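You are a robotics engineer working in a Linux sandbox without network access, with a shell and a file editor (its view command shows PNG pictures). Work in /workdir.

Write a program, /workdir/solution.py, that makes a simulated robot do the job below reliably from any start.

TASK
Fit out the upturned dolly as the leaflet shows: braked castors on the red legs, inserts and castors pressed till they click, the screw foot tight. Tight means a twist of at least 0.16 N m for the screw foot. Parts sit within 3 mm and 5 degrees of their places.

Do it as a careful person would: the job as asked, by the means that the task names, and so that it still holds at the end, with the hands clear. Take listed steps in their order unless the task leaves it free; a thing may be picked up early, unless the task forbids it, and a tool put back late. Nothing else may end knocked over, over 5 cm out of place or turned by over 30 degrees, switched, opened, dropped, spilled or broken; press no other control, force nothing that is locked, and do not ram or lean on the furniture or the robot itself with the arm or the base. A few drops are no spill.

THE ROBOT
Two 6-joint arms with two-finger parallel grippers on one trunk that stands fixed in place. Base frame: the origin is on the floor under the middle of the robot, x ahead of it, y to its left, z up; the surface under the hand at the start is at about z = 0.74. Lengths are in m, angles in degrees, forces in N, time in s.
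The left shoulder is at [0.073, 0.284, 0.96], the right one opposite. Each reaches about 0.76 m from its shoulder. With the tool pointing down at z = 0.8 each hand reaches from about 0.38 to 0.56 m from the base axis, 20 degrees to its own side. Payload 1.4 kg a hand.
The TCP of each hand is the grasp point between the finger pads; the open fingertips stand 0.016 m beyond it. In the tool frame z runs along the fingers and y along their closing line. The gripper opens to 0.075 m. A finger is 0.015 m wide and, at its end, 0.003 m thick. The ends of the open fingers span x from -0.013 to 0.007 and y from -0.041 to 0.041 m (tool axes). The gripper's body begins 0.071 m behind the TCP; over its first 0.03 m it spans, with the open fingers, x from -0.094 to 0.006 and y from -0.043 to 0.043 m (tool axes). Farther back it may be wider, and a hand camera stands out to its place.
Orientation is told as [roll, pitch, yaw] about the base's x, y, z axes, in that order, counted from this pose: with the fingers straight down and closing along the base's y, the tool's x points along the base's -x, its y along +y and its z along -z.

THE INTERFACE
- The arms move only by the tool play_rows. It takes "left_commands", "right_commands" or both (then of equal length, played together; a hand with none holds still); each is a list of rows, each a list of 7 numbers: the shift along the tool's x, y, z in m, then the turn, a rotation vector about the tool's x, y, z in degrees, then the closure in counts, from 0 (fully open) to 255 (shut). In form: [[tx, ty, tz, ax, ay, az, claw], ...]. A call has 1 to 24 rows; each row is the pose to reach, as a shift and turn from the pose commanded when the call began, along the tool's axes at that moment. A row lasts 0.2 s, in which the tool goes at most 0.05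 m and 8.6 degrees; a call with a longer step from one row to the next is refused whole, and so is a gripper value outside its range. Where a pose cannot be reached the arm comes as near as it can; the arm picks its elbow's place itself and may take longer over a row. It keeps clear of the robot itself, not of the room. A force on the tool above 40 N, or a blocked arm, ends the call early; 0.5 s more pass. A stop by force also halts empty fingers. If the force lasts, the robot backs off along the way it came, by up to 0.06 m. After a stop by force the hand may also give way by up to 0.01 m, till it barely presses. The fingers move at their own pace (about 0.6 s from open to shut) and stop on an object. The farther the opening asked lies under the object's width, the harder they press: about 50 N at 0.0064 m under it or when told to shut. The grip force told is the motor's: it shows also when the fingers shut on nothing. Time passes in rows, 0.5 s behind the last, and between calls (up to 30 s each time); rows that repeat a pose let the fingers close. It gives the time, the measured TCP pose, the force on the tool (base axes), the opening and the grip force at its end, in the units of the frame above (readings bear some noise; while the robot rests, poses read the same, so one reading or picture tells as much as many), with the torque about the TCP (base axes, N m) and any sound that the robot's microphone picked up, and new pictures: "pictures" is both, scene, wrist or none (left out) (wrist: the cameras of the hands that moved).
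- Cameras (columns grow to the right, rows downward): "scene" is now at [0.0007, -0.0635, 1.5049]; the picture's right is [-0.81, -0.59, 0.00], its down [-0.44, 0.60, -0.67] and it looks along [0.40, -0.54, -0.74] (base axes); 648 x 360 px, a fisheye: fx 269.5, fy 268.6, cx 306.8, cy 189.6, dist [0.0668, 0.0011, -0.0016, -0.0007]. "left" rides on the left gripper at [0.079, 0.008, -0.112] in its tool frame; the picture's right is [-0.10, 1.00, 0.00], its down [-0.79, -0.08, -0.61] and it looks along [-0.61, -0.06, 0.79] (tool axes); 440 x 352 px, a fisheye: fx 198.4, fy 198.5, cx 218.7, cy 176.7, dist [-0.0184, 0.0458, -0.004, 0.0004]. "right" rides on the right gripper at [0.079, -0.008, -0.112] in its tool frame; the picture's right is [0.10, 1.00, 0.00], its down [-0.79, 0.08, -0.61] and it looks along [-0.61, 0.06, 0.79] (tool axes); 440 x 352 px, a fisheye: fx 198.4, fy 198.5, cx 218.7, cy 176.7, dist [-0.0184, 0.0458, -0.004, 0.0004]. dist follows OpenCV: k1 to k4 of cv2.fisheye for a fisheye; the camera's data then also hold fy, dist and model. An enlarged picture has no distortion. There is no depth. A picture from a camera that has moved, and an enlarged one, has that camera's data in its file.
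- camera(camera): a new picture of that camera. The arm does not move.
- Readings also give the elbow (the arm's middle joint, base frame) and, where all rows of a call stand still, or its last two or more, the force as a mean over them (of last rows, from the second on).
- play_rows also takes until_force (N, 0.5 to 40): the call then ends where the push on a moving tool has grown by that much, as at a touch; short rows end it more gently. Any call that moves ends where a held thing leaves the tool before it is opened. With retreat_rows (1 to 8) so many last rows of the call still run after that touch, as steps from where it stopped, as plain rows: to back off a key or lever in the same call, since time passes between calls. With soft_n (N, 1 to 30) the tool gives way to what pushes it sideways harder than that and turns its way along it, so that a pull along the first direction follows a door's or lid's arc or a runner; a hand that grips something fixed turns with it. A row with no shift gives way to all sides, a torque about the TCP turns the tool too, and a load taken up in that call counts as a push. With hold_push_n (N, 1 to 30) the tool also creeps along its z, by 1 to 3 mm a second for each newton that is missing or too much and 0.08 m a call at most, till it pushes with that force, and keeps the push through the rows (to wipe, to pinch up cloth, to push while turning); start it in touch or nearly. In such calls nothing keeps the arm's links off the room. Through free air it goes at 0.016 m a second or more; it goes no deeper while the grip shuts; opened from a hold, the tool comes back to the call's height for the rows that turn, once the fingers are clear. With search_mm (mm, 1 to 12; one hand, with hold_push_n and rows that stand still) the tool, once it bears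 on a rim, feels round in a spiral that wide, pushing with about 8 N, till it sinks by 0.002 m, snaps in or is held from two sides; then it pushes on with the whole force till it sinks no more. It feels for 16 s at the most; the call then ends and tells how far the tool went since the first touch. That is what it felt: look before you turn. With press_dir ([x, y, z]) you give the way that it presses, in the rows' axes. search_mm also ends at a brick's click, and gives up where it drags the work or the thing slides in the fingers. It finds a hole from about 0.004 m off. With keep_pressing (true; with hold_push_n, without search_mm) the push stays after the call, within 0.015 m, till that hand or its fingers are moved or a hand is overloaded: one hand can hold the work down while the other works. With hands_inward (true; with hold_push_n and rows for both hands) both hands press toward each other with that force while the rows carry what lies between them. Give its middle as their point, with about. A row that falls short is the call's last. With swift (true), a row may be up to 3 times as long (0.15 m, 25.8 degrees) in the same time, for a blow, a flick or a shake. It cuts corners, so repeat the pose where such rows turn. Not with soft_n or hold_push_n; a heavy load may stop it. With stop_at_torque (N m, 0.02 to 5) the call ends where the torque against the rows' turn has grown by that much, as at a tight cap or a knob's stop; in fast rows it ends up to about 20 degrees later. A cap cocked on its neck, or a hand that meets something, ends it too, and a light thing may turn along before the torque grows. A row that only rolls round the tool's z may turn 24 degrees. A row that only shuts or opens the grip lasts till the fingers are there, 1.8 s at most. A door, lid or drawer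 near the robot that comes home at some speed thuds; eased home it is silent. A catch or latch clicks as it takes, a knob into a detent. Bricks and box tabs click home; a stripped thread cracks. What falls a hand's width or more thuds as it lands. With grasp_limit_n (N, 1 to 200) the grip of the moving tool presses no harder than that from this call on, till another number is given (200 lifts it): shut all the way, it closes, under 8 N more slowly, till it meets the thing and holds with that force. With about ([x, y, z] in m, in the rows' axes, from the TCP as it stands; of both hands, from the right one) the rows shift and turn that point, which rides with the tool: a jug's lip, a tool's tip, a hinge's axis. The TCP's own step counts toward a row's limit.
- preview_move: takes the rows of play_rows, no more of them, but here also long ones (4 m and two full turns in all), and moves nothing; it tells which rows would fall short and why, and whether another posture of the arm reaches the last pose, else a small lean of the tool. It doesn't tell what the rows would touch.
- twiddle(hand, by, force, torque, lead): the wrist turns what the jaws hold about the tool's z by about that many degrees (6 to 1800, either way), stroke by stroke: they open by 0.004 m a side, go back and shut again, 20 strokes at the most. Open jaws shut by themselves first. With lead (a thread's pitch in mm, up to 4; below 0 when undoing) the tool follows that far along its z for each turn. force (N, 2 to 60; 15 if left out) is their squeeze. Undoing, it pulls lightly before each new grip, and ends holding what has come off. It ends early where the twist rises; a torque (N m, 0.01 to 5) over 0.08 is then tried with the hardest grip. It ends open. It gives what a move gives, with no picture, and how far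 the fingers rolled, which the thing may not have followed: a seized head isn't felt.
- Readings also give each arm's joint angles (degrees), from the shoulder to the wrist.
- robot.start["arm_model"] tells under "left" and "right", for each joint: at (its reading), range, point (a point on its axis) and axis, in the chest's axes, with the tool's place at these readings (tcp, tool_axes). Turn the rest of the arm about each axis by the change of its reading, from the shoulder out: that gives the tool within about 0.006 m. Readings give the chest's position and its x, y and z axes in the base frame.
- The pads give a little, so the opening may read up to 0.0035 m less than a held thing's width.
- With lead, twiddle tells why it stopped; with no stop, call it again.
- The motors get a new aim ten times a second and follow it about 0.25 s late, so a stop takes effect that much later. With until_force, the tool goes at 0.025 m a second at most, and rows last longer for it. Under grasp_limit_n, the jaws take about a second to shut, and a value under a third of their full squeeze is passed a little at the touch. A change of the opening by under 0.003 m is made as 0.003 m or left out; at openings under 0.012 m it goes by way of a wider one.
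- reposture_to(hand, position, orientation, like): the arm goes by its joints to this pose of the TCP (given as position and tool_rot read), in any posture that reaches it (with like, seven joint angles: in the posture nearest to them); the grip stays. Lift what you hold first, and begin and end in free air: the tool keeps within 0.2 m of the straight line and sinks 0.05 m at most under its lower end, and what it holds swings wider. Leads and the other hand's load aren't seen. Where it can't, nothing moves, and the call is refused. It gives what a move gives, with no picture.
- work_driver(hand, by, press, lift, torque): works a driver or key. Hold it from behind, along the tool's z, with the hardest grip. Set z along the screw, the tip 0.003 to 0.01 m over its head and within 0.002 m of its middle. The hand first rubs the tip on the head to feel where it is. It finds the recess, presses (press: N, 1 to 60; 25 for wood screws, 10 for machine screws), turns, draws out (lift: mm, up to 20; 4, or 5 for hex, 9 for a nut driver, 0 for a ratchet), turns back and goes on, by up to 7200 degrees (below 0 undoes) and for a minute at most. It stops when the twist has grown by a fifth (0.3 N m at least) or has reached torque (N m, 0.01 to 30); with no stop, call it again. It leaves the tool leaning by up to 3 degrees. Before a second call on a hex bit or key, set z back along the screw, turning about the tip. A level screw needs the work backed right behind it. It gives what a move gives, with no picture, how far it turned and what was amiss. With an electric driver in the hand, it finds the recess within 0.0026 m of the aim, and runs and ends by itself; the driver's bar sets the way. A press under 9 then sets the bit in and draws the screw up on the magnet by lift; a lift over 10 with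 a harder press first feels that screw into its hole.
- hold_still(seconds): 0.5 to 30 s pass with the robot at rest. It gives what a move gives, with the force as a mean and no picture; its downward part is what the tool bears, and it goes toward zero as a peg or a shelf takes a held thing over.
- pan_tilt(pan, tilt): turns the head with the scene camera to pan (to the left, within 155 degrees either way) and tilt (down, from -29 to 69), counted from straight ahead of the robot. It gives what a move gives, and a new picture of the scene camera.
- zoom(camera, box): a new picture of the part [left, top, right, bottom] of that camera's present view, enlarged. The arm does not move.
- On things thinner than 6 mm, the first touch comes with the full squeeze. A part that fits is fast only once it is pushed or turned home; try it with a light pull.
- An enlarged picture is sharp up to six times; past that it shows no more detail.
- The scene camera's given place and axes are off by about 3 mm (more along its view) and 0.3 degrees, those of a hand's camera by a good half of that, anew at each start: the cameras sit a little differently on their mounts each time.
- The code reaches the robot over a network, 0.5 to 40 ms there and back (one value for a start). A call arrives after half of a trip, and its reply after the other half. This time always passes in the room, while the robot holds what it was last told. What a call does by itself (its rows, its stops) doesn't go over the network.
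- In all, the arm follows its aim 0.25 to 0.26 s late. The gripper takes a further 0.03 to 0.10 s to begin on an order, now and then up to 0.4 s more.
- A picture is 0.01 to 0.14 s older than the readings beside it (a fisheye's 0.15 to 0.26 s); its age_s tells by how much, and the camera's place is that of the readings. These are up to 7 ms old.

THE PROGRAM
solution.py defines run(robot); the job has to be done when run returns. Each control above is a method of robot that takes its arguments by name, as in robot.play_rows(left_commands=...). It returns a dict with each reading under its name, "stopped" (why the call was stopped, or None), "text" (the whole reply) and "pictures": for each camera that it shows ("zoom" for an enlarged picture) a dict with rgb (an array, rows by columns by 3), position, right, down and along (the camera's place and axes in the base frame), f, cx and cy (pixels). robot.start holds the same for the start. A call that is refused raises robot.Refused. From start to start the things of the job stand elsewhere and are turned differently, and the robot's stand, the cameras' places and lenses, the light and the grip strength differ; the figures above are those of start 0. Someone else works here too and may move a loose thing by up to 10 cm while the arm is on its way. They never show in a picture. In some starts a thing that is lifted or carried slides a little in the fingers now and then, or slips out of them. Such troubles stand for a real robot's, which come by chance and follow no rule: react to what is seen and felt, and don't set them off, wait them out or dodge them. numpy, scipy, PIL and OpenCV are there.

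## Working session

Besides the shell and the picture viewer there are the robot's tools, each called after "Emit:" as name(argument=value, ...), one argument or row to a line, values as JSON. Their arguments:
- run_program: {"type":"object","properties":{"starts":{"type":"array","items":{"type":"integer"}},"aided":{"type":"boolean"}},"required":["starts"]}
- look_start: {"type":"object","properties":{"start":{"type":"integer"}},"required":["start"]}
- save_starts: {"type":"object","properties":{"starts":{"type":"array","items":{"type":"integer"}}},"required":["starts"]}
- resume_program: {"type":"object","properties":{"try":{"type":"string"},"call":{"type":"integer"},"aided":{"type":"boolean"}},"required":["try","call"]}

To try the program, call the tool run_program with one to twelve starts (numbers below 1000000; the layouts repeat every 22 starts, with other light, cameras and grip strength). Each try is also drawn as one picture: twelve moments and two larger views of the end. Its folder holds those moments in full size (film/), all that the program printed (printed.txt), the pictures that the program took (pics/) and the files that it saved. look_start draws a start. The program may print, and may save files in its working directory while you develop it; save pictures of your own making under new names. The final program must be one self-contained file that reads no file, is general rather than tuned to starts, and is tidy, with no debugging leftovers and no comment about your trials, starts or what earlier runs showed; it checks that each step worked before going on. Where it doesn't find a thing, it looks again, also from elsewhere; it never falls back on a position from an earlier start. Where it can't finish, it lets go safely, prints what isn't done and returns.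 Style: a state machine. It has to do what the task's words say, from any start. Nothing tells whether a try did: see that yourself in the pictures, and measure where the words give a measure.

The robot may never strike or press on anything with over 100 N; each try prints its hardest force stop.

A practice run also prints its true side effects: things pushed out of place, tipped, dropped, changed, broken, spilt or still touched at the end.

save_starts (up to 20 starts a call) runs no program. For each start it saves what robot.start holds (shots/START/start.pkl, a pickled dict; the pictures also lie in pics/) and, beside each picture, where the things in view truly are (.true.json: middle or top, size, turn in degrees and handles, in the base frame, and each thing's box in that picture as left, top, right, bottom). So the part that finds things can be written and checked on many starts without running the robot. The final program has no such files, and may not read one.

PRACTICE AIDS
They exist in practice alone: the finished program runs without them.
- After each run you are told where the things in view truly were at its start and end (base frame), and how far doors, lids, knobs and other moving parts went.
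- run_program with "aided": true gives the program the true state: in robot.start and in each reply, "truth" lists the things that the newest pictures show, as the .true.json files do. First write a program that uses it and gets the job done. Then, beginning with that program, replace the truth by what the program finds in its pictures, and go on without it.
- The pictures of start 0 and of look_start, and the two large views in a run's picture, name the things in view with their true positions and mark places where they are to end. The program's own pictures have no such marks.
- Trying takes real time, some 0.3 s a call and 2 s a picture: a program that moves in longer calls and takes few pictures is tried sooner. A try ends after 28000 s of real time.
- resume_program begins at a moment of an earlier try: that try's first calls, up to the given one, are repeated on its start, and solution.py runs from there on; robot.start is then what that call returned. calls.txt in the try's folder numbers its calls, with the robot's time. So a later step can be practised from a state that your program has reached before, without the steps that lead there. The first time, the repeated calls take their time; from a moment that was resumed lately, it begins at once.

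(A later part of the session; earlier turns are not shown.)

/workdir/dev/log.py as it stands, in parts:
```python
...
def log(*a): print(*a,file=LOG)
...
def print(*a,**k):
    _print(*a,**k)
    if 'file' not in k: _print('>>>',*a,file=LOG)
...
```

Emit:
run_program(
  starts=[0,1,2,3,5,6,8,9,11,13,14,17],
)

```text
start 0: the program ran to its end; ended at 2228 s after 888 calls; force stops 0; side effects: none; picture: runs/043_start0/film.png
truly, at the start (base frame, m): end buffer middle [0.256, -0.701, 0.752], turned -86.0 degrees; bumper ring middle [0.228, 0.021, 0.748], turned -99.0 degrees; end buffer middle [0.259, -0.757, 0.752], turned 106.0 degrees; bumper ring middle [0.333, 0.031, 0.748], turned -79.0 degrees; end buffer middle [0.373, -0.75, 0.752], turned -70.0 degrees; bumper ring middle [0.416, -0.018, 0.748], turned -94.0 degrees; end buffer middle [0.495, -0.718, 0.752], turned 65.0 degrees; bumper ring middle [0.557, 0.009, 0.748], turned -68.0 degrees; leg insert middle [0.306, -0.698, 0.756], turned -91.0 degrees; plain castor middle [0.24, -0.119, 0.792], turned -97.0 degrees; leg insert middle [0.223, -0.605, 0.756], turned -118.0 degrees; plain castor middle [0.424, -0.143, 0.792], turned -97.0 degrees; leg insert middle [0.359, -0.62, 0.756], turned -74.0 degrees; braked castor middle [0.301, -0.13, 0.792], turned -97.0 degrees; leg insert middle [0.309, -0.624, 0.756], turned -70.0 degrees; braked castor middle [0.486, -0.154, 0.792], turned -97.0 degrees
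truly, at the end (base frame, m): end buffer middle [0.279, -0.588, 0.752], turned 90.0 degrees; bumper ring middle [0.459, -0.549, 0.773], turned -90.0 degrees; end buffer middle [0.459, -0.588, 0.752], turned 90.0 degrees; bumper ring middle [0.459, -0.305, 0.773], turned -180.0 degrees; end buffer middle [0.279, -0.266, 0.752], turned -90.0 degrees; bumper ring middle [0.279, -0.306, 0.773], turned 90.0 degrees; end buffer middle [0.459, -0.265, 0.752], turned -90.0 degrees; bumper ring middle [0.279, -0.549, 0.773], turned 180.0 degrees; leg insert middle [0.459, -0.549, 0.799], turned 180.0 degrees; plain castor middle [0.293, 0.014, 0.756], turned 0.0 degrees; leg insert middle [0.279, -0.549, 0.799], turned -90.0 degrees; plain castor middle [0.279, -0.316, 0.838], turned -90.0 degrees; leg insert middle [0.459, -0.305, 0.799], turned 180.0 degrees; braked castor middle [0.301, -0.13, 0.792], turned -97.0 degrees; leg insert middle [0.279, -0.305, 0.799], turned 180.0 degrees; braked castor middle [0.486, -0.154, 0.792], turned -97.0 degrees
grasp: DROPPED plain castor
grasp: DROPPED plain castor
Not done: plain castor at the blue corner 2, braked castor at the red corner 1, braked castor at the red corner 2

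start 1: the program ran to its end; ended at 2584 s after 933 calls; force stops 0; side effects: none; picture: runs/043_start1/film.png
truly, at the start (base frame, m): end buffer middle [0.246, -0.753, 0.752], turned -110.0 degrees; bumper ring middle [0.236, -0.017, 0.748], turned -85.0 degrees; end buffer middle [0.301, -0.751, 0.752], turned 83.0 degrees; bumper ring middle [0.317, 0.023, 0.748], turned -83.0 degrees; end buffer middle [0.469, -0.767, 0.752], turned -92.0 degrees; bumper ring middle [0.424, 0.024, 0.748], turned -108.0 degrees; end buffer middle [0.475, -0.719, 0.752], turned 83.0 degrees; bumper ring middle [0.538, -0.011, 0.748], turned -83.0 degrees; leg insert middle [0.216, -0.692, 0.756], turned -112.0 degrees; plain castor middle [0.296, -0.13, 0.792], turned -87.0 degrees; leg insert middle [0.294, -0.626, 0.756], turned -125.0 degrees; plain castor middle [0.482, -0.122, 0.792], turned -87.0 degrees; leg insert middle [0.477, -0.652, 0.756], turned -99.0 degrees; braked castor middle [0.359, -0.131, 0.792], turned -87.0 degrees; leg insert middle [0.378, -0.71, 0.756], turned -59.0 degrees; braked castor middle [0.544, -0.122, 0.792], turned -87.0 degrees
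truly, at the end (base frame, m): end buffer middle [0.279, -0.573, 0.752], turned 90.0 degrees; bumper ring middle [0.46, -0.291, 0.778], turned 180.0 degrees; end buffer middle [0.459, -0.574, 0.752], turned 90.0 degrees; bumper ring middle [0.279, -0.291, 0.773], turned 180.0 degrees; end buffer middle [0.46, -0.252, 0.752], turned -89.0 degrees; bumper ring middle [0.279, -0.534, 0.773], turned 90.0 degrees; end buffer middle [0.28, -0.251, 0.752], turned -90.0 degrees; bumper ring middle [0.458, -0.535, 0.773], turned 180.0 degrees; plain castor middle [0.28, -0.301, 0.838], turned -90.0 degrees; leg insert middle [0.46, -0.291, 0.799], turned 90.0 degrees; plain castor middle [0.46, -0.302, 0.838], turned -90.0 degrees; leg insert middle [0.459, -0.535, 0.799], turned -91.0 degrees; braked castor middle [0.367, -0.293, 0.772], turned 93.0 degrees; leg insert middle [0.279, -0.534, 0.799], turned -90.0 degrees; braked castor middle [0.279, -0.548, 0.838], turned -90.0 degrees; screw foot middle [0.369, -0.413, 0.82], turned -45.0 degrees
grasp: DROPPED screw foot
grasp: DROPPED plain castor
grasp: DROPPED plain castor
grasp: DROPPED braked castor
grasp: DROPPED braked castor
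Not done: braked castor at the red corner 2

start 2: the program ran to its end; ended at 2530 s after 904 calls; force stops 2, the hardest at 40 N; side effects: none; picture: runs/043_start2/film.png
truly, at the start (base frame, m): end buffer middle [0.249, -0.729, 0.752], turned -96.0 degrees; bumper ring middle [0.235, 0.015, 0.748], turned -83.0 degrees; end buffer middle [0.313, -0.713, 0.752], turned 75.0 degrees; bumper ring middle [0.324, 0.003, 0.748], turned -114.0 degrees; end buffer middle [0.375, -0.769, 0.752], turned -115.0 degrees; bumper ring middle [0.424, -0.021, 0.748], turned -90.0 degrees; end buffer middle [0.545, -0.721, 0.752], turned 54.0 degrees; bumper ring middle [0.56, -0.035, 0.748], turned -94.0 degrees; leg insert middle [0.378, -0.704, 0.756], turned -80.0 degrees; plain castor middle [0.258, -0.165, 0.792], turned -83.0 degrees; leg insert middle [0.293, -0.655, 0.756], turned -108.0 degrees; plain castor middle [0.443, -0.142, 0.792], turned -83.0 degrees; leg insert middle [0.381, -0.608, 0.756], turned -67.0 degrees; braked castor middle [0.32, -0.161, 0.792], turned -83.0 degrees; leg insert middle [0.446, -0.669, 0.756], turned -81.0 degrees; braked castor middle [0.505, -0.137, 0.792], turned -83.0 degrees
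truly, at the end (base frame, m): end buffer middle [0.459, -0.581, 0.752], turned 89.0 degrees; bumper ring middle [0.46, -0.542, 0.773], turned -91.0 degrees; end buffer middle [0.279, -0.58, 0.752], turned 90.0 degrees; bumper ring middle [0.28, -0.541, 0.773], turned 90.0 degrees; end buffer middle [0.462, -0.259, 0.752], turned -89.0 degrees; bumper ring middle [0.282, -0.297, 0.773], turned 180.0 degrees; end buffer middle [0.282, -0.258, 0.752], turned -91.0 degrees; bumper ring middle [0.462, -0.299, 0.773], turned 90.0 degrees; leg insert middle [0.46, -0.542, 0.799], turned -1.0 degrees; plain castor middle [0.282, -0.307, 0.838], turned -91.0 degrees; leg insert middle [0.462, -0.298, 0.799], turned 179.0 degrees; plain castor middle [0.462, -0.309, 0.838], turned -91.0 degrees; leg insert middle [0.28, -0.541, 0.799], turned 179.0 degrees; braked castor middle [0.28, -0.554, 0.838], turned -89.0 degrees; leg insert middle [0.282, -0.297, 0.799], turned 180.0 degrees; braked castor middle [0.46, -0.556, 0.838], turned -90.0 degrees
plug: the arm was stopped (stopped in row 2 (right hand): the force on the tool passed its limit at 40 N (the readings are from after the stop); the commanded pose is now the measured one)
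plug: the arm was stopped (stopped in row 2 (right hand): the force on the tool passed its limit at 40 N (the readings are from after the stop); the commanded pose is now the measured one)
grasp: DROPPED plain castor
grasp: the fingers have missed the plain castor
grasp: the fingers have missed the plain castor
grasp: the fingers have missed the plain castor
grasp: the fingers have missed the plain castor
grasp: the fingers have missed the plain castor
The dolly is fitted out.

start 3: the program ran to its end; ended at 837 s after 356 calls; force stops 0; side effects: floor lock is still touched; picture: runs/043_start3/film.png
truly, at the start (base frame, m): end buffer middle [0.228, -0.708, 0.752], turned -70.0 degrees; bumper ring middle [0.249, 0.014, 0.748], turned -92.0 degrees; end buffer middle [0.343, -0.787, 0.752], turned 73.0 degrees; bumper ring middle [0.333, 0.02, 0.748], turned -81.0 degrees; end buffer middle [0.345, -0.717, 0.752], turned -112.0 degrees; bumper ring middle [0.429, 0.012, 0.748], turned -92.0 degrees; end buffer middle [0.445, -0.73, 0.752], turned 116.0 degrees; bumper ring middle [0.582, -0.11, 0.748], turned -111.0 degrees; leg insert middle [0.291, -0.611, 0.756], turned -120.0 degrees; plain castor middle [0.242, -0.144, 0.792], turned -85.0 degrees; leg insert middle [0.221, -0.634, 0.756], turned -70.0 degrees; plain castor middle [0.427, -0.128, 0.792], turned -85.0 degrees; leg insert middle [0.354, -0.653, 0.756], turned -111.0 degrees; braked castor middle [0.304, -0.142, 0.792], turned -85.0 degrees; leg insert middle [0.483, -0.656, 0.756], turned -80.0 degrees; braked castor middle [0.489, -0.126, 0.792], turned -85.0 degrees
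truly, at the end (base frame, m): end buffer middle [0.457, -0.582, 0.752], turned 89.0 degrees; bumper ring middle [0.249, 0.014, 0.748], turned -92.0 degrees; end buffer middle [0.461, -0.259, 0.752], turned -90.0 degrees; bumper ring middle [0.333, 0.02, 0.748], turned -81.0 degrees; end buffer middle [0.281, -0.257, 0.752], turned -90.0 degrees; bumper ring middle [0.429, 0.012, 0.748], turned -92.0 degrees; end buffer middle [0.277, -0.58, 0.752], turned 90.0 degrees; bumper ring middle [0.582, -0.11, 0.748], turned -111.0 degrees; leg insert middle [0.343, -0.557, 0.756], turned -180.0 degrees; plain castor middle [0.242, -0.144, 0.792], turned -85.0 degrees; leg insert middle [0.221, -0.634, 0.756], turned -70.0 degrees; plain castor middle [0.427, -0.129, 0.792], turned -84.0 degrees; leg insert middle [0.354, -0.653, 0.756], turned -111.0 degrees; braked castor middle [0.304, -0.142, 0.792], turned -85.0 degrees; leg insert middle [0.483, -0.656, 0.756], turned -80.0 degrees; braked castor middle [0.489, -0.126, 0.792], turned -85.0 degrees
grasp: DROPPED screw foot
grasp: the arm was stopped (stopped in row 8 (right hand): the held thing left the tool; the commanded pose is now the measured one)
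grasp: the fingers have missed the screw foot
grasp: the fingers have missed the screw foot
grasp: the fingers have missed the screw foot
grasp: the fingers have missed the screw foot
grasp: the fingers have missed the screw foot
Not done: screw foot at the middle boss, bumper ring at the blue corner 1, bumper ring at the blue corner 2, bumper ring at the red corner 1, bumper ring at the red corner 2, leg insert at the blue corner 1, leg insert at the blue corner 2, leg insert at the red corner 1, leg insert at the red corner 2, plain castor at the blue corner 1, plain castor at the blue corner 2, braked castor at the red corner 1, braked castor at the red corner 2

start 5: the program ran to its end; ended at 2413 s after 884 calls; force stops 0; side effects: none; picture: runs/043_start5/film.png
truly, at the start (base frame, m): end buffer middle [0.256, -0.72, 0.752], turned -103.0 degrees; bumper ring middle [0.24, -0.007, 0.748], turned -119.0 degrees; end buffer middle [0.314, -0.75, 0.752], turned 94.0 degrees; bumper ring middle [0.343, -0.022, 0.748], turned -95.0 degrees; end buffer middle [0.361, -0.702, 0.752], turned -104.0 degrees; bumper ring middle [0.428, -0.052, 0.748], turned -88.0 degrees; end buffer middle [0.423, -0.715, 0.752], turned 70.0 degrees; bumper ring middle [0.581, -0.067, 0.748], turned -73.0 degrees; leg insert middle [0.246, -0.63, 0.756], turned -71.0 degrees; plain castor middle [0.241, -0.152, 0.792], turned -93.0 degrees; leg insert middle [0.334, -0.608, 0.756], turned -79.0 degrees; plain castor middle [0.427, -0.161, 0.792], turned -93.0 degrees; leg insert middle [0.436, -0.604, 0.756], turned -107.0 degrees; braked castor middle [0.303, -0.158, 0.792], turned -93.0 degrees; leg insert middle [0.54, -0.569, 0.756], turned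 -54.0 degrees; braked castor middle [0.488, -0.167, 0.792], turned -93.0 degrees
truly, at the end (base frame, m): end buffer middle [0.458, -0.582, 0.752], turned 89.0 degrees; bumper ring middle [0.278, -0.541, 0.773], turned 89.0 degrees; end buffer middle [0.278, -0.58, 0.752], turned 89.0 degrees; bumper ring middle [0.461, -0.299, 0.773], turned 179.0 degrees; end buffer middle [0.281, -0.258, 0.752], turned -91.0 degrees; bumper ring middle [0.281, -0.297, 0.773], turned 179.0 degrees; end buffer middle [0.462, -0.26, 0.752], turned -92.0 degrees; bumper ring middle [0.458, -0.543, 0.773], turned 89.0 degrees; leg insert middle [0.461, -0.299, 0.799], turned 179.0 degrees; plain castor middle [0.281, -0.308, 0.838], turned -90.0 degrees; leg insert middle [0.281, -0.297, 0.799], turned 180.0 degrees; plain castor middle [0.461, -0.31, 0.838], turned -91.0 degrees; leg insert middle [0.278, -0.541, 0.799], turned -91.0 degrees; braked castor middle [0.341, -0.024, 0.769], turned -15.0 degrees; leg insert middle [0.458, -0.543, 0.799], turned -91.0 degrees; braked castor middle [0.313, -0.063, 0.755], turned 60.0 degrees
grasp: the leg insert is no longer before the fingers
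grasp: DROPPED screw foot
grasp: DROPPED plain castor
grasp: DROPPED plain castor
grasp: DROPPED braked castor
grasp: DROPPED braked castor
grasp: the fingers have missed the braked castor
grasp: the fingers do not get round the braked castor
grasp: the fingers have missed the braked castor
Not done: braked castor at the red corner 1, braked castor at the red corner 2

start 6: the program ran to its end; ended at 1986 s after 810 calls; force stops 0; side effects: none; picture: runs/043_start6/film.png
truly, at the start (base frame, m): end buffer middle [0.256, -0.77, 0.752], turned -109.0 degrees; bumper ring middle [0.226, 0.01, 0.748], turned -99.0 degrees; end buffer middle [0.308, -0.774, 0.752], turned 74.0 degrees; bumper ring middle [0.323, 0.032, 0.748], turned -65.0 degrees; end buffer middle [0.369, -0.721, 0.752], turned -105.0 degrees; bumper ring middle [0.418, 0.027, 0.748], turned -63.0 degrees; end buffer middle [0.423, -0.727, 0.752], turned 50.0 degrees; bumper ring middle [0.61, -0.057, 0.748], turned -107.0 degrees; leg insert middle [0.221, -0.522, 0.756], turned -125.0 degrees; plain castor middle [0.23, -0.168, 0.792], turned -80.0 degrees; leg insert middle [0.324, -0.583, 0.756], turned -99.0 degrees; plain castor middle [0.413, -0.136, 0.792], turned -80.0 degrees; leg insert middle [0.441, -0.607, 0.756], turned -115.0 degrees; braked castor middle [0.292, -0.16, 0.792], turned -80.0 degrees; leg insert middle [0.499, -0.616, 0.756], turned -81.0 degrees; braked castor middle [0.475, -0.129, 0.792], turned -80.0 degrees
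truly, at the end (base frame, m): end buffer middle [0.459, -0.591, 0.752], turned 90.0 degrees; bumper ring middle [0.28, -0.307, 0.773], turned -180.0 degrees; end buffer middle [0.279, -0.59, 0.752], turned 90.0 degrees; bumper ring middle [0.46, -0.307, 0.773], turned 180.0 degrees; end buffer middle [0.281, -0.268, 0.752], turned -90.0 degrees; bumper ring middle [0.279, -0.55, 0.773], turned 89.0 degrees; end buffer middle [0.46, -0.268, 0.752], turned -89.0 degrees; bumper ring middle [0.459, -0.552, 0.773], turned 179.0 degrees; leg insert middle [0.46, -0.307, 0.799], turned 90.0 degrees; plain castor middle [0.195, -0.269, 0.756], turned 97.0 degrees; leg insert middle [0.279, -0.551, 0.799], turned 180.0 degrees; plain castor middle [0.28, -0.317, 0.838], turned -90.0 degrees; leg insert middle [0.28, -0.307, 0.799], turned 90.0 degrees; braked castor middle [0.292, -0.16, 0.792], turned -80.0 degrees; leg insert middle [0.459, -0.551, 0.799], turned -1.0 degrees; braked castor middle [0.475, -0.129, 0.792], turned -80.0 degrees
grasp: DROPPED plain castor
grasp: DROPPED plain castor
grasp: the plain castor is no longer before the fingers
grasp: the plain castor is no longer before the fingers
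Not done: plain castor at the blue corner 2, braked castor at the red corner 1, braked castor at the red corner 2

start 8: the program ran to its end; ended at 1797 s after 681 calls; force stops 0; side effects: none; picture: runs/043_start8/film.png
truly, at the start (base frame, m): end buffer middle [0.241, -0.734, 0.752], turned -64.0 degrees; bumper ring middle [0.243, -0.022, 0.748], turned -100.0 degrees; end buffer middle [0.304, -0.719, 0.752], turned 110.0 degrees; bumper ring middle [0.332, 0.013, 0.748], turned -90.0 degrees; end buffer middle [0.319, -0.774, 0.752], turned -79.0 degrees; bumper ring middle [0.405, 0.027, 0.748], turned -92.0 degrees; end buffer middle [0.41, -0.718, 0.752], turned 90.0 degrees; bumper ring middle [0.513, -0.029, 0.748], turned -100.0 degrees; leg insert middle [0.272, -0.579, 0.756], turned -92.0 degrees; plain castor middle [0.251, -0.13, 0.792], turned -90.0 degrees; leg insert middle [0.313, -0.638, 0.756], turned -84.0 degrees; plain castor middle [0.437, -0.13, 0.792], turned -90.0 degrees; leg insert middle [0.407, -0.611, 0.756], turned -74.0 degrees; braked castor middle [0.313, -0.133, 0.792], turned -90.0 degrees; leg insert middle [0.408, -0.656, 0.756], turned -90.0 degrees; braked castor middle [0.499, -0.134, 0.792], turned -90.0 degrees
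truly, at the end (base frame, m): end buffer middle [0.279, -0.581, 0.752], turned 89.0 degrees; bumper ring middle [0.461, -0.3, 0.773], turned 180.0 degrees; end buffer middle [0.459, -0.583, 0.752], turned 90.0 degrees; bumper ring middle [0.279, -0.543, 0.773], turned 89.0 degrees; end buffer middle [0.461, -0.26, 0.752], turned -91.0 degrees; bumper ring middle [0.281, -0.299, 0.773], turned -90.0 degrees; end buffer middle [0.281, -0.259, 0.752], turned -90.0 degrees; bumper ring middle [0.459, -0.543, 0.773], turned 179.0 degrees; leg insert middle [0.281, -0.298, 0.799], turned 180.0 degrees; plain castor middle [0.189, -0.203, 0.756], turned 67.0 degrees; leg insert middle [0.461, -0.3, 0.799], turned 89.0 degrees; plain castor middle [0.505, -0.215, 0.756], turned 106.0 degrees; leg insert middle [0.279, -0.542, 0.799], turned 179.0 degrees; braked castor middle [0.313, -0.133, 0.792], turned -90.0 degrees; leg insert middle [0.459, -0.544, 0.799], turned 180.0 degrees; braked castor middle [0.499, -0.134, 0.792], turned -90.0 degrees
grasp: DROPPED screw foot
grasp: DROPPED plain castor
grasp: DROPPED plain castor
Not done: plain castor at the blue corner 1, plain castor at the blue corner 2, braked castor at the red corner 1, braked castor at the red corner 2

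start 9: the program ran to its end; ended at 1634 s after 717 calls; force stops 0; side effects: none; picture: runs/043_start9/film.png
truly, at the start (base frame, m): end buffer middle [0.228, -0.737, 0.752], turned -95.0 degrees; bumper ring middle [0.223, 0.016, 0.748], turned -100.0 degrees; end buffer middle [0.395, -0.79, 0.752], turned 63.0 degrees; bumper ring middle [0.343, -0.003, 0.748], turned -83.0 degrees; end buffer middle [0.269, -0.607, 0.752], turned -93.0 degrees; bumper ring middle [0.42, -0.021, 0.748], turned -88.0 degrees; end buffer middle [0.307, -0.748, 0.752], turned 71.0 degrees; bumper ring middle [0.629, -0.051, 0.748], turned -72.0 degrees; leg insert middle [0.202, -0.632, 0.756], turned -103.0 degrees; plain castor middle [0.224, -0.16, 0.792], turned -86.0 degrees; leg insert middle [0.251, -0.67, 0.756], turned -93.0 degrees; plain castor middle [0.41, -0.146, 0.792], turned -86.0 degrees; leg insert middle [0.454, -0.602, 0.756], turned -73.0 degrees; braked castor middle [0.287, -0.159, 0.792], turned -86.0 degrees; leg insert middle [0.376, -0.685, 0.756], turned -60.0 degrees; braked castor middle [0.472, -0.144, 0.792], turned -86.0 degrees
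truly, at the end (base frame, m): end buffer middle [0.463, -0.271, 0.752], turned -91.0 degrees; bumper ring middle [0.456, -0.553, 0.773], turned 89.0 degrees; end buffer middle [0.282, -0.267, 0.752], turned -90.0 degrees; bumper ring middle [0.281, -0.307, 0.773], turned 179.0 degrees; end buffer middle [0.276, -0.589, 0.752], turned 89.0 degrees; bumper ring middle [0.461, -0.31, 0.773], turned 179.0 degrees; end buffer middle [0.456, -0.593, 0.752], turned 89.0 degrees; bumper ring middle [0.277, -0.551, 0.773], turned 179.0 degrees; leg insert middle [0.277, -0.55, 0.799], turned -91.0 degrees; plain castor middle [0.172, -0.189, 0.756], turned 5.0 degrees; leg insert middle [0.462, -0.31, 0.799], turned 89.0 degrees; plain castor middle [0.362, -0.028, 0.756], turned 60.0 degrees; leg insert middle [0.282, -0.306, 0.799], turned 179.0 degrees; braked castor middle [0.287, -0.159, 0.792], turned -86.0 degrees; leg insert middle [0.457, -0.554, 0.799], turned -91.0 degrees; braked castor middle [0.472, -0.144, 0.792], turned -86.0 degrees
grasp: DROPPED plain castor
grasp: DROPPED plain castor
look: the arm was stopped (right hand out of reach, approached as far as the arm can: row 6 (row 6: the arm would meet the robot's body; short by 0.007 m and 1.0 degrees))
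look: the arm was stopped (right hand out of reach, approached as far as the arm can: row 7 (row 7: the arm would meet the robot's body; short by 0.012 m and 2.0 degrees))
look: the arm was stopped (right hand out of reach, approached as far as the arm can: row 6 (row 6: the arm would meet the robot's body; short by 0.007 m and 1.0 degrees))
look: the arm was stopped (right hand out of reach, approached as far as the arm can: row 15 (row 15: the arm would meet the robot's body; short by 0.006 m and 1.0 degrees))
Not done: plain castor at the blue corner 1, plain castor at the blue corner 2, braked castor at the red corner 1, braked castor at the red corner 2

start 11: the program ran to its end; ended at 2165 s after 753 calls; force stops 0; side effects: none; picture: runs/043_start11/film.png
truly, at the start (base frame, m): end buffer middle [0.215, -0.707, 0.752], turned -77.0 degrees; bumper ring middle [0.24, -0.07, 0.748], turned -87.0 degrees; end buffer middle [0.27, -0.757, 0.752], turned 115.0 degrees; bumper ring middle [0.321, -0.027, 0.748], turned -113.0 degrees; end buffer middle [0.368, -0.707, 0.752], turned -72.0 degrees; bumper ring middle [0.413, 0.013, 0.748], turned -94.0 degrees; end buffer middle [0.494, -0.719, 0.752], turned 55.0 degrees; bumper ring middle [0.554, -0.03, 0.748], turned -49.0 degrees; leg insert middle [0.217, -0.639, 0.756], turned -100.0 degrees; plain castor middle [0.253, -0.18, 0.792], turned -90.0 degrees; leg insert middle [0.345, -0.611, 0.756], turned -87.0 degrees; plain castor middle [0.439, -0.179, 0.792], turned -90.0 degrees; leg insert middle [0.414, -0.605, 0.756], turned -103.0 degrees; braked castor middle [0.315, -0.183, 0.792], turned -90.0 degrees; leg insert middle [0.499, -0.617, 0.756], turned -57.0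 degrees; braked castor middle [0.501, -0.182, 0.792], turned -90.0 degrees
truly, at the end (base frame, m): end buffer middle [0.459, -0.588, 0.752], turned 90.0 degrees; bumper ring middle [0.458, -0.549, 0.773], turned 180.0 degrees; end buffer middle [0.279, -0.587, 0.752], turned 90.0 degrees; bumper ring middle [0.279, -0.305, 0.773], turned 90.0 degrees; end buffer middle [0.46, -0.265, 0.752], turned -91.0 degrees; bumper ring middle [0.459, -0.305, 0.773], turned 90.0 degrees; end buffer middle [0.28, -0.265, 0.752], turned -89.0 degrees; bumper ring middle [0.279, -0.548, 0.773], turned 180.0 degrees; leg insert middle [0.28, -0.304, 0.799], turned 180.0 degrees; plain castor middle [0.196, -0.247, 0.756], turned 60.0 degrees; leg insert middle [0.279, -0.548, 0.799], turned -90.0 degrees; plain castor middle [0.28, -0.315, 0.838], turned -90.0 degrees; leg insert middle [0.46, -0.305, 0.799], turned -90.0 degrees; braked castor middle [0.315, -0.183, 0.792], turned -90.0 degrees; leg insert middle [0.459, -0.549, 0.799], turned -90.0 degrees; braked castor middle [0.501, -0.182, 0.792], turned -90.0 degrees
grasp: DROPPED screw foot
grasp: the arm was stopped (stopped in row 7 (right hand): the held thing left the tool; the commanded pose is now the measured one)
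grasp: DROPPED plain castor
grasp: DROPPED plain castor
Not done: plain castor at the blue corner 2, braked castor at the red corner 1, braked castor at the red corner 2

start 13: the program ran to its end; ended at 1756 s after 737 calls; force stops 0; side effects: none; picture: runs/043_start13/film.png
truly, at the start (base frame, m): end buffer middle [0.326, -0.6, 0.752], turned -109.0 degrees; bumper ring middle [0.244, -0.003, 0.748], turned -107.0 degrees; end buffer middle [0.25, -0.711, 0.752], turned 104.0 degrees; bumper ring middle [0.342, 0.006, 0.748], turned -89.0 degrees; end buffer middle [0.383, -0.758, 0.752], turned -96.0 degrees; bumper ring middle [0.425, -0.02, 0.748], turned -75.0 degrees; end buffer middle [0.457, -0.747, 0.752], turned 92.0 degrees; bumper ring middle [0.615, -0.1, 0.748], turned -100.0 degrees; leg insert middle [0.334, -0.732, 0.756], turned -70.0 degrees; plain castor middle [0.258, -0.144, 0.792], turned -87.0 degrees; leg insert middle [0.277, -0.603, 0.756], turned -87.0 degrees; plain castor middle [0.444, -0.133, 0.792], turned -87.0 degrees; leg insert middle [0.465, -0.609, 0.756], turned -78.0 degrees; braked castor middle [0.321, -0.144, 0.792], turned -87.0 degrees; leg insert middle [0.417, -0.696, 0.756], turned -65.0 degrees; braked castor middle [0.506, -0.133, 0.792], turned -87.0 degrees
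truly, at the end (base frame, m): end buffer middle [0.279, -0.583, 0.752], turned 90.0 degrees; bumper ring middle [0.457, -0.298, 0.773], turned -179.0 degrees; end buffer middle [0.459, -0.582, 0.752], turned 90.0 degrees; bumper ring middle [0.278, -0.543, 0.773], turned -90.0 degrees; end buffer middle [0.277, -0.261, 0.752], turned -89.0 degrees; bumper ring middle [0.278, -0.299, 0.773], turned -180.0 degrees; end buffer middle [0.458, -0.259, 0.752], turned -92.0 degrees; bumper ring middle [0.459, -0.542, 0.773], turned -180.0 degrees; leg insert middle [0.279, -0.544, 0.799], turned -90.0 degrees; plain castor middle [0.263, -0.219, 0.785], turned 95.0 degrees; leg insert middle [0.277, -0.3, 0.799], turned -179.0 degrees; plain castor middle [0.503, -0.216, 0.765], turned -168.0 degrees; leg insert middle [0.457, -0.299, 0.799], turned -180.0 degrees; braked castor middle [0.321, -0.144, 0.792], turned -87.0 degrees; leg insert middle [0.459, -0.543, 0.799], turned -90.0 degrees; braked castor middle [0.506, -0.133, 0.792], turned -87.0 degrees
grasp: the fingers do not get round the bumper ring
grasp: the fingers do not get round the bumper ring
grasp: DROPPED plain castor
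grasp: DROPPED plain castor
Not done: plain castor at the blue corner 1, plain castor at the blue corner 2, braked castor at the red corner 1, braked castor at the red corner 2

start 14: the program ran to its end; ended at 1791 s after 761 calls; force stops 0; side effects: none; picture: runs/043_start14/film.png
truly, at the start (base frame, m): end buffer middle [0.255, -0.714, 0.752], turned -77.0 degrees; bumper ring middle [0.242, -0.034, 0.748], turned -110.0 degrees; end buffer middle [0.347, -0.608, 0.752], turned 67.0 degrees; bumper ring middle [0.336, -0.007, 0.748], turned -83.0 degrees; end buffer middle [0.343, -0.768, 0.752], turned -111.0 degrees; bumper ring middle [0.422, 0.002, 0.748], turned -106.0 degrees; end buffer middle [0.35, -0.704, 0.752], turned 68.0 degrees; bumper ring middle [0.567, -0.012, 0.748], turned -52.0 degrees; leg insert middle [0.233, -0.583, 0.756], turned -93.0 degrees; plain castor middle [0.248, -0.152, 0.792], turned -88.0 degrees; leg insert middle [0.295, -0.585, 0.756], turned -76.0 degrees; plain castor middle [0.434, -0.146, 0.792], turned -88.0 degrees; leg insert middle [0.364, -0.655, 0.756], turned -87.0 degrees; braked castor middle [0.311, -0.153, 0.792], turned -88.0 degrees; leg insert middle [0.554, -0.584, 0.756], turned -80.0 degrees; braked castor middle [0.496, -0.147, 0.792], turned -88.0 degrees
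truly, at the end (base frame, m): end buffer middle [0.279, -0.586, 0.752], turned 90.0 degrees; bumper ring middle [0.279, -0.547, 0.773], turned 90.0 degrees; end buffer middle [0.46, -0.264, 0.752], turned -90.0 degrees; bumper ring middle [0.459, -0.304, 0.773], turned 180.0 degrees; end buffer middle [0.28, -0.264, 0.752], turned -90.0 degrees; bumper ring middle [0.28, -0.303, 0.773], turned 89.0 degrees; end buffer middle [0.459, -0.587, 0.752], turned 90.0 degrees; bumper ring middle [0.46, -0.548, 0.773], turned 180.0 degrees; leg insert middle [0.46, -0.304, 0.799], turned -90.0 degrees; plain castor middle [0.204, -0.18, 0.756], turned -15.0 degrees; leg insert middle [0.28, -0.303, 0.799], turned 180.0 degrees; plain castor middle [0.269, -0.304, 0.839], turned -179.0 degrees; leg insert middle [0.279, -0.547, 0.799], turned 180.0 degrees; braked castor middle [0.311, -0.153, 0.792], turned -88.0 degrees; leg insert middle [0.459, -0.548, 0.799], turned 180.0 degrees; braked castor middle [0.497, -0.147, 0.792], turned -88.0 degrees
grasp: DROPPED plain castor
grasp: DROPPED plain castor
grasp: the fingers do not get round the plain castor
search: something holds the arm back
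search: something holds the arm back
search: something holds the arm back
Not done: plain castor at the blue corner 1, plain castor at the blue corner 2, braked castor at the red corner 1, braked castor at the red corner 2

start 17: the program ran to its end; ended at 3974 s after 939 calls; force stops 0; side effects: none; picture: runs/043_start17/film.png
truly, at the start (base frame, m): end buffer middle [0.243, -0.761, 0.752], turned -63.0 degrees; bumper ring middle [0.243, -0.011, 0.748], turned -94.0 degrees; end buffer middle [0.301, -0.766, 0.752], turned 74.0 degrees; bumper ring middle [0.32, 0.032, 0.748], turned -99.0 degrees; end buffer middle [0.348, -0.732, 0.752], turned -101.0 degrees; bumper ring middle [0.42, -0.006, 0.748], turned -100.0 degrees; end buffer middle [0.463, -0.747, 0.752], turned 67.0 degrees; bumper ring middle [0.514, 0.015, 0.748], turned -116.0 degrees; leg insert middle [0.222, -0.578, 0.756], turned -106.0 degrees; plain castor middle [0.229, -0.119, 0.792], turned -93.0 degrees; leg insert middle [0.296, -0.704, 0.756], turned -94.0 degrees; plain castor middle [0.415, -0.128, 0.792], turned -93.0 degrees; leg insert middle [0.293, -0.587, 0.756], turned -107.0 degrees; braked castor middle [0.291, -0.126, 0.792], turned -93.0 degrees; leg insert middle [0.528, -0.524, 0.756], turned -44.0 degrees; braked castor middle [0.477, -0.134, 0.792], turned -93.0 degrees
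truly, at the end (base frame, m): end buffer middle [0.279, -0.571, 0.752], turned 89.0 degrees; bumper ring middle [0.461, -0.29, 0.773], turned -180.0 degrees; end buffer middle [0.459, -0.572, 0.752], turned 89.0 degrees; bumper ring middle [0.278, -0.531, 0.773], turned 179.0 degrees; end buffer middle [0.281, -0.248, 0.752], turned -90.0 degrees; bumper ring middle [0.281, -0.288, 0.773], turned 179.0 degrees; end buffer middle [0.462, -0.25, 0.752], turned -90.0 degrees; bumper ring middle [0.458, -0.533, 0.773], turned -91.0 degrees; leg insert middle [0.461, -0.289, 0.799], turned 179.0 degrees; plain castor middle [0.219, -0.161, 0.774], turned 79.0 degrees; leg insert middle [0.279, -0.531, 0.799], turned 180.0 degrees; plain castor middle [0.294, 0.013, 0.756], turned 0.0 degrees; leg insert middle [0.281, -0.287, 0.799], turned 180.0 degrees; braked castor middle [0.291, -0.125, 0.792], turned -93.0 degrees; leg insert middle [0.459, -0.533, 0.799], turned -1.0 degrees; braked castor middle [0.477, -0.134, 0.792], turned -93.0 degrees
grasp: DROPPED screw foot
grasp: DROPPED plain castor
grasp: DROPPED plain castor
Not done: plain castor at the blue corner 1, plain castor at the blue corner 2, braked castor at the red corner 1, braked castor at the red corner 2
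```

```bash
cd /workdir; cat > dev/dl.py <<'EOF'
import sys,re
for st in sys.argv[2:]:
    L=open('/workdir/runs/%s_start%s/log.txt'%(sys.argv[1],st)).read().split('\n'); on=False; out=[]; n=0
    for l in L:
        if 'DROPPED' in l or 'left the tool' in l and l.startswith('>>>'): on=True; out.append('\n  '+('DROP '+l.split('DROPPED ')[1][:6] if 'DROPPED' in l else 'SLIP')); continue
        if not on: continue
        if l.startswith('   parts'): n+=1; continue
        t=None
        if 'FOUND' in l: t='F'+re.sub(r'[a-z ]+castor|screw foot|FOUND','',l).replace('  ',' ').replace('0.','.').strip()
        elif l.startswith('LOOK'):
            if 'castor' in l or 'foot' in l: t='L>'+l.split('->')[1].replace('corner ','').replace('cost ','c').replace(' lean ','/').strip()
            else: on=False
        elif l.startswith('   reloc') and out[-1].startswith('L>'): t=re.sub(r'.*?#(\d+).*?\] (\S+).*',r'r#\1 \2',l)
        elif l.startswith('>>>'): t='!'+l[4:34]
        elif l.startswith('   seated') and 'fast' in l: t='SEATED'
        elif l.startswith(('LEAVE','SURVEY')): t=l.split()[0]
        if t:
            if n: out.append('(s%d)'%n); n=0
            out.append(t)
    print('start',st,' '.join(out))
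EOF
python dev/dl.py 043 0 1 2 3 5 6 | cut -c1-900
```

```text
start 0 
  DROP plain  F[.232, -.172, .749] up [-.97 -.08 -.22] (s1) L>blue 1 c0/0 r#103 215/0.88 
  DROP plain  F[.402, -.272, .764] up [ .99 -.01 -.16] (s1) L>FISH c120/0 r#106 247/0.67 LEAVE F[.312, .019, .761] up [ .99 .01 -.16] (s1) L>FISH c124/0 r#110 113/0.74 LEAVE F[.301, .029, .764] up [ 1.  . -.1] (s1) L>FISH c124/0 r#114 264/0.71 LEAVE F[.312, .018, .764] up [ .98 .01 -.19] (s1) L>FISH c120/0 r#118 116/0.75 LEAVE F[.269, .026, .754] up [-.  .99 -.12] (s1) L>[0.22 0.04] c306/7 r#122 153/0.82 LEAVE L>STAND 90 c252/47 r#125 174/0.65 LEAVE L>blue 1 c0/0 r#128 222/0.83 SEATED L>FISH c225/0 r#132 183/0.66 L>FISH c146/0 r#133 265/0.66 LEAVE F[.291, -.019, .75] up [ .02 -.99 -.11] (s1) L>FISH c196/0 r#138 134/0.80 LEAVE L>FISH c196/0 r#142 241/0.67 L>FISH c200/0 r#143 258/0.74 LEAVE L>FISH c196/0 r#147 166/0.48 F[.299, .035, .749] up [ .06 -.99 -.08] (s1) L>FISH c200/0 r#149 149/0.80 LEAVE L>FISH c196/0 r#153 159/0.46 F[.299, .035, .754] up [ .02 -.99 -.11] (s1) L>FISH c196/0 r#155
start 1 
  DROP screw  (s1) L>middle boss c1/1 r#48 136/0.80 L>middle boss c0/0 r#49 129/0.76 SEATED 
  DROP plain  F[.251, -.21, .752] up [ .  .99 -.12] (s1) L>blue 1 c60/15 r#111 200/0.80 
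  DROP plain  F[.508, -.218, .753] up [ .01 .99 -.12] (s1) L>[ 0.39 -0.01] c350/8 r#114 255/0.76 LEAVE L>STAND -90 c246/47 r#117 134/0.50 F[.351, -.005, .754] up [ .01 .99 -.1 ] (s1) L>STAND -90 c241/48 r#119 222/0.83 LEAVE L>blue 1 c0/0 r#122 185/0.69 SEATED L>[ 0.39 -0.01] c402/23 r#126 169/0.74 LEAVE L>STAND 120 c256/47 r#129 181/0.66 LEAVE L>blue 2 c23/0 r#132 224/0.84 SEATED L>red 1 c1/1 r#136 234/0.84 
  DROP braked F[.368, -.275, .765] up [ .94 -.01 -.33] (s1) L>red 1 c73/15 r#139 211/0.71 
  DROP braked (s1) L>red 1 c71/15 r#142 224/0.76 SEATED L>FISH c124/0 r#146 71/0.47 F[.369, -.276, .762] up [ .95 -.01 -.32] (s1) L>FISH c124/0 r#148 74/0.49 F[.368, -.276, .764] up [ .94 -.01 -.33] (s1) L>FISH c124/0 r#150 73/0.48 (s1) F[.369, -.276, .762] up [ .95 -.01 -.33] (s1) L>FISH c124/0 r#153 135/0.55 L>FISH c124/0 r#154 71/0.47 (s1) F[.369, -.274, .76] up [ .95 .  -.32] (s1) L>FISH c124/0 r#157 71/0.47 F[.368, -.277, .762] up [ .94 -.01 -.33] (s1) L>FISH c124/0 r#159 69/0.45 (s2) F[.368, -.276, .761] up [ .94 -.01 -.33] (s1) L>FISH c124/0 r#163 71/0.47 F[.368, -.276, .764] up [ .94 -.  -.34] (s1) L>FISH c124/0 r#165 109/0.50 (s1) F[.369, -.276, .761] up [ .95 -.01 -.32] (s1) L>FISH c124/0 r#168 140/0.56 L>FISH c124/0 r#169 173/0.61 L>FISH c124/0 r#170 69/0.46 F[.368, -.276, .764] up [ .95 -.01 -.32] (s1) L>FISH c124/0 r#172 70/0.46 F[.368, -.273, .76] up [ .95 .  -.32] (s1) L>F
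start 2 
  DROP plain  (s12) SURVEY (s8) F[.415, -.272, .764] up [ .97 .16 -.18] (s1) L>blue 1 c0/0 r#129 215/0.80 SEATED L>FISH c248/0 r#133 243/0.68 !grasp: the fingers have missed (s1) L>FISH c263/15 r#136 207/0.74 !grasp: the fingers have missed (s1) L>FISH c278/30 r#139 262/0.76 !grasp: the fingers have missed (s1) L>FISH c318/0 r#142 276/0.76 !grasp: the fingers have missed (s1) L>[ 0.41 -0.1 ] c467/17 r#145 242/0.68 LEAVE L>STAND -60 c240/47 r#148 63/0.23 F[.387, -.073, .758] up [-.34 -.75 -.56] (s1) L>FISH c200/0 r#150 271/0.79 !grasp: the fingers have missed (s1) F[.426, -.04, .753] up [ .02 1.  -.08] (s1) L>STAND 120 c256/46 r#154 214/0.84 LEAVE L>blue 2 c26/0 r#157 224/0.83 SEATED L>red 1 c1/1 r#161 230/0.75 SEATED L>red 2 c58/13 r#165 232/0.70 SEATED !The dolly is fitted out.
start 3 
  DROP screw  (s1) L>middle boss c1/1 r#55 136/0.80 L>middle boss c1/1 r#56 139/0.81 
  SLIP F[.353, -.263, .748] up [ .06 .03 -1. ] (s1) L>FISH c144/0 r#59 145/0.85 !grasp: the fingers have missed (s1) L>FISH c144/0 r#62 157/0.90 !grasp: the fingers have missed (s1) L>FISH c179/0 r#65 157/0.91 !grasp: the fingers have missed (s1) L>FISH c179/0 r#68 151/0.89 !grasp: the fingers have missed (s1) L>FISH c188/0 r#71 144/0.85 !grasp: the fingers have missed !Not done: screw foot at the mi
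start 5 
  DROP screw  (s1) L>middle boss c0/0 r#51 123/0.78 SEATED 
  DROP plain  F[.416, -.226, .763] up [-.97 .  -.25] (s1) L>blue 1 c1/1 r#108 213/0.87 
  DROP plain  F[.246, -.169, .818] up [-.11 -.25 .96] (s1) L>blue 1 c73/6 r#111 129/0.75 SEATED L>FISH c136/0 r#115 289/0.73 LEAVE F[.333, -.059, .753] up [-.01 -.99 -.13] (s1) L>[ 0.38 -0.05] c374/23 r#121 138/0.75 LEAVE L>STAND -60 c291/47 r#124 201/0.71 LEAVE L>blue 2 c60/15 r#127 173/0.59 SEATED L>red 1 c0/0 r#131 227/0.81 
  DROP braked F[.338, -.229, .749] up [-.12 -.99 -.08] (s1) L>red 1 c59/14 r#134 214/0.72 
  DROP braked F[.477, -.228, .776] up [-.97 -.25 -.03] (s1) L>FISH c160/0 r#137 258/0.68 LEAVE (s9) F[.621, -.665, .855] up [-.11 -.99 .11] (s1) L>FISH c248/0 r#151 121/0.65 !grasp: the fingers have missed (s1) L>[ 0.38 -0.06] c317/18 r#154 134/0.73 L>FISH c250/0 r#155 139/0.80 LEAVE L>red 1 c202/47 r#159 53/0.20 (s1) F[.312, -.073, .752] up [-.15 -.99 -.04] (s1) L>[ 0.38 -0.06] c255/9 r#162 142/0.76 !grasp: the fingers do not get  (s1) L>FISH c248/0 r#165 142/0.76 !grasp: the fingers have missed F[.296, -.055, .753] up [-.17 -.99 -.02] (s1) !Not done: braked castor at the
start 6 
  DROP plain  F[.213, -.263, .749] up [-.03 1.  -.06] (s1) L>blue 1 c0/0 r#112 219/0.90 
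  DROP plain  F[.425, -.201, .761] up [-.98 -.02 -.17] (s1) L>FISH c132/0 r#115 163/0.56 !grasp: the plain castor is no  (s1) L>FISH c167/0 r#118 164/0.56 !grasp: the plain castor is no  (s1) L>FISH c198/0 r#121 150/0.51 F[.424, -.201, .763] up [-.98 -.02 -.2 ] (s1) L>FISH c132/0 r#123 177/0.59 LEAVE F[.301, .0, .755] up [-.13 -.99 -.06] (s1) L>[ 0.36 -0.03] c294/8 r#128 265/0.77 LEAVE L>STAND 60 c237/47 r#131 161/0.61 LEAVE L>blue 1 c0/0 r#134 220/0.82 SEATED F[.211, -.262, .751] up [-.08 .99 -.14] (s2) F[.211, -.26, .749] up [ .06 1.  -.07] (s1) F[.212, -.263, .75] up [-.07 .99 -.13] (s1) F[.213, -.262, .754] up [-.02 .99 -.12] (s1) !Not done: plain castor at the 
```

```bash
cd /workdir; ls; wc -l src/*; cat dev/build.sh; ls dev
```

```text
__pycache__
dev
pics
runs
shots
solution.py
src
start0
    88 src/a_geometry.py
   354 src/b_vision.py
   204 src/c_arm.py
   274 src/d_things.py
    92 src/e_space.py
   205 src/f_find.py
   216 src/g_hand.py
   283 src/h_plan.py
   179 src/i_eyes.py
   485 src/j_job.py
  2380 total
#!/bin/sh
cd /workdir; cat src/[a-y]_*.py > solution.py; for f in "$@"; do cat dev/$f >> solution.py; done; python -m py_compile solution.py && wc -l solution.py
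build.sh
chk.py
dl.py
dv.py
e1.py
e2.py
e3.py
e4.py
e5.py
e6.py
ed.py
f1.py
f2.py
f3.py
f4.py
f5.py
f6.py
f7.py
g1.py
h1.py
h2.py
k1.py
k2.py
k3.py
lay.py
lib0.py
lib1.py
lint.py
log.py
m1.py
m10.py
m11.py
m2.py
m3.py
m4.py
m5.py
m6.py
m7.py
m8.py
m9.py
n1.py
n10.py
n11.py
n2.py
n3.py
n4.py
n5.py
n6.py
n7.py
n8.py
n9.py
old
p1.py
p2.py
q1.py
q2.py
q3.py
q4.py
q5.py
q6.py
r1.py
r2.py
r3.py
r4.py
r5.py
r6.py
r7.py
r8.py
r9.py
rp.py
s1.py
s2.py
s3.py
s4.py
sh2.py
show.py
t1.py
t10.py
t11.py
t12.py
t13.py
t14.py
t15.py
t16.py
t17.py
t18.py
t2.py
t20.py
t21.py
t3.py
t4.py
t5.py
t6.py
t7.py
t8.py
t9.py
tab.py
u1.py
u2.py
u3.py
u4.py
u5.py
u6.py
util.py
x_drop.py
x_fall.py
x_k.py
x_probe.py
x_res.py
x_ring.py
x_slip.py
z1.py
```

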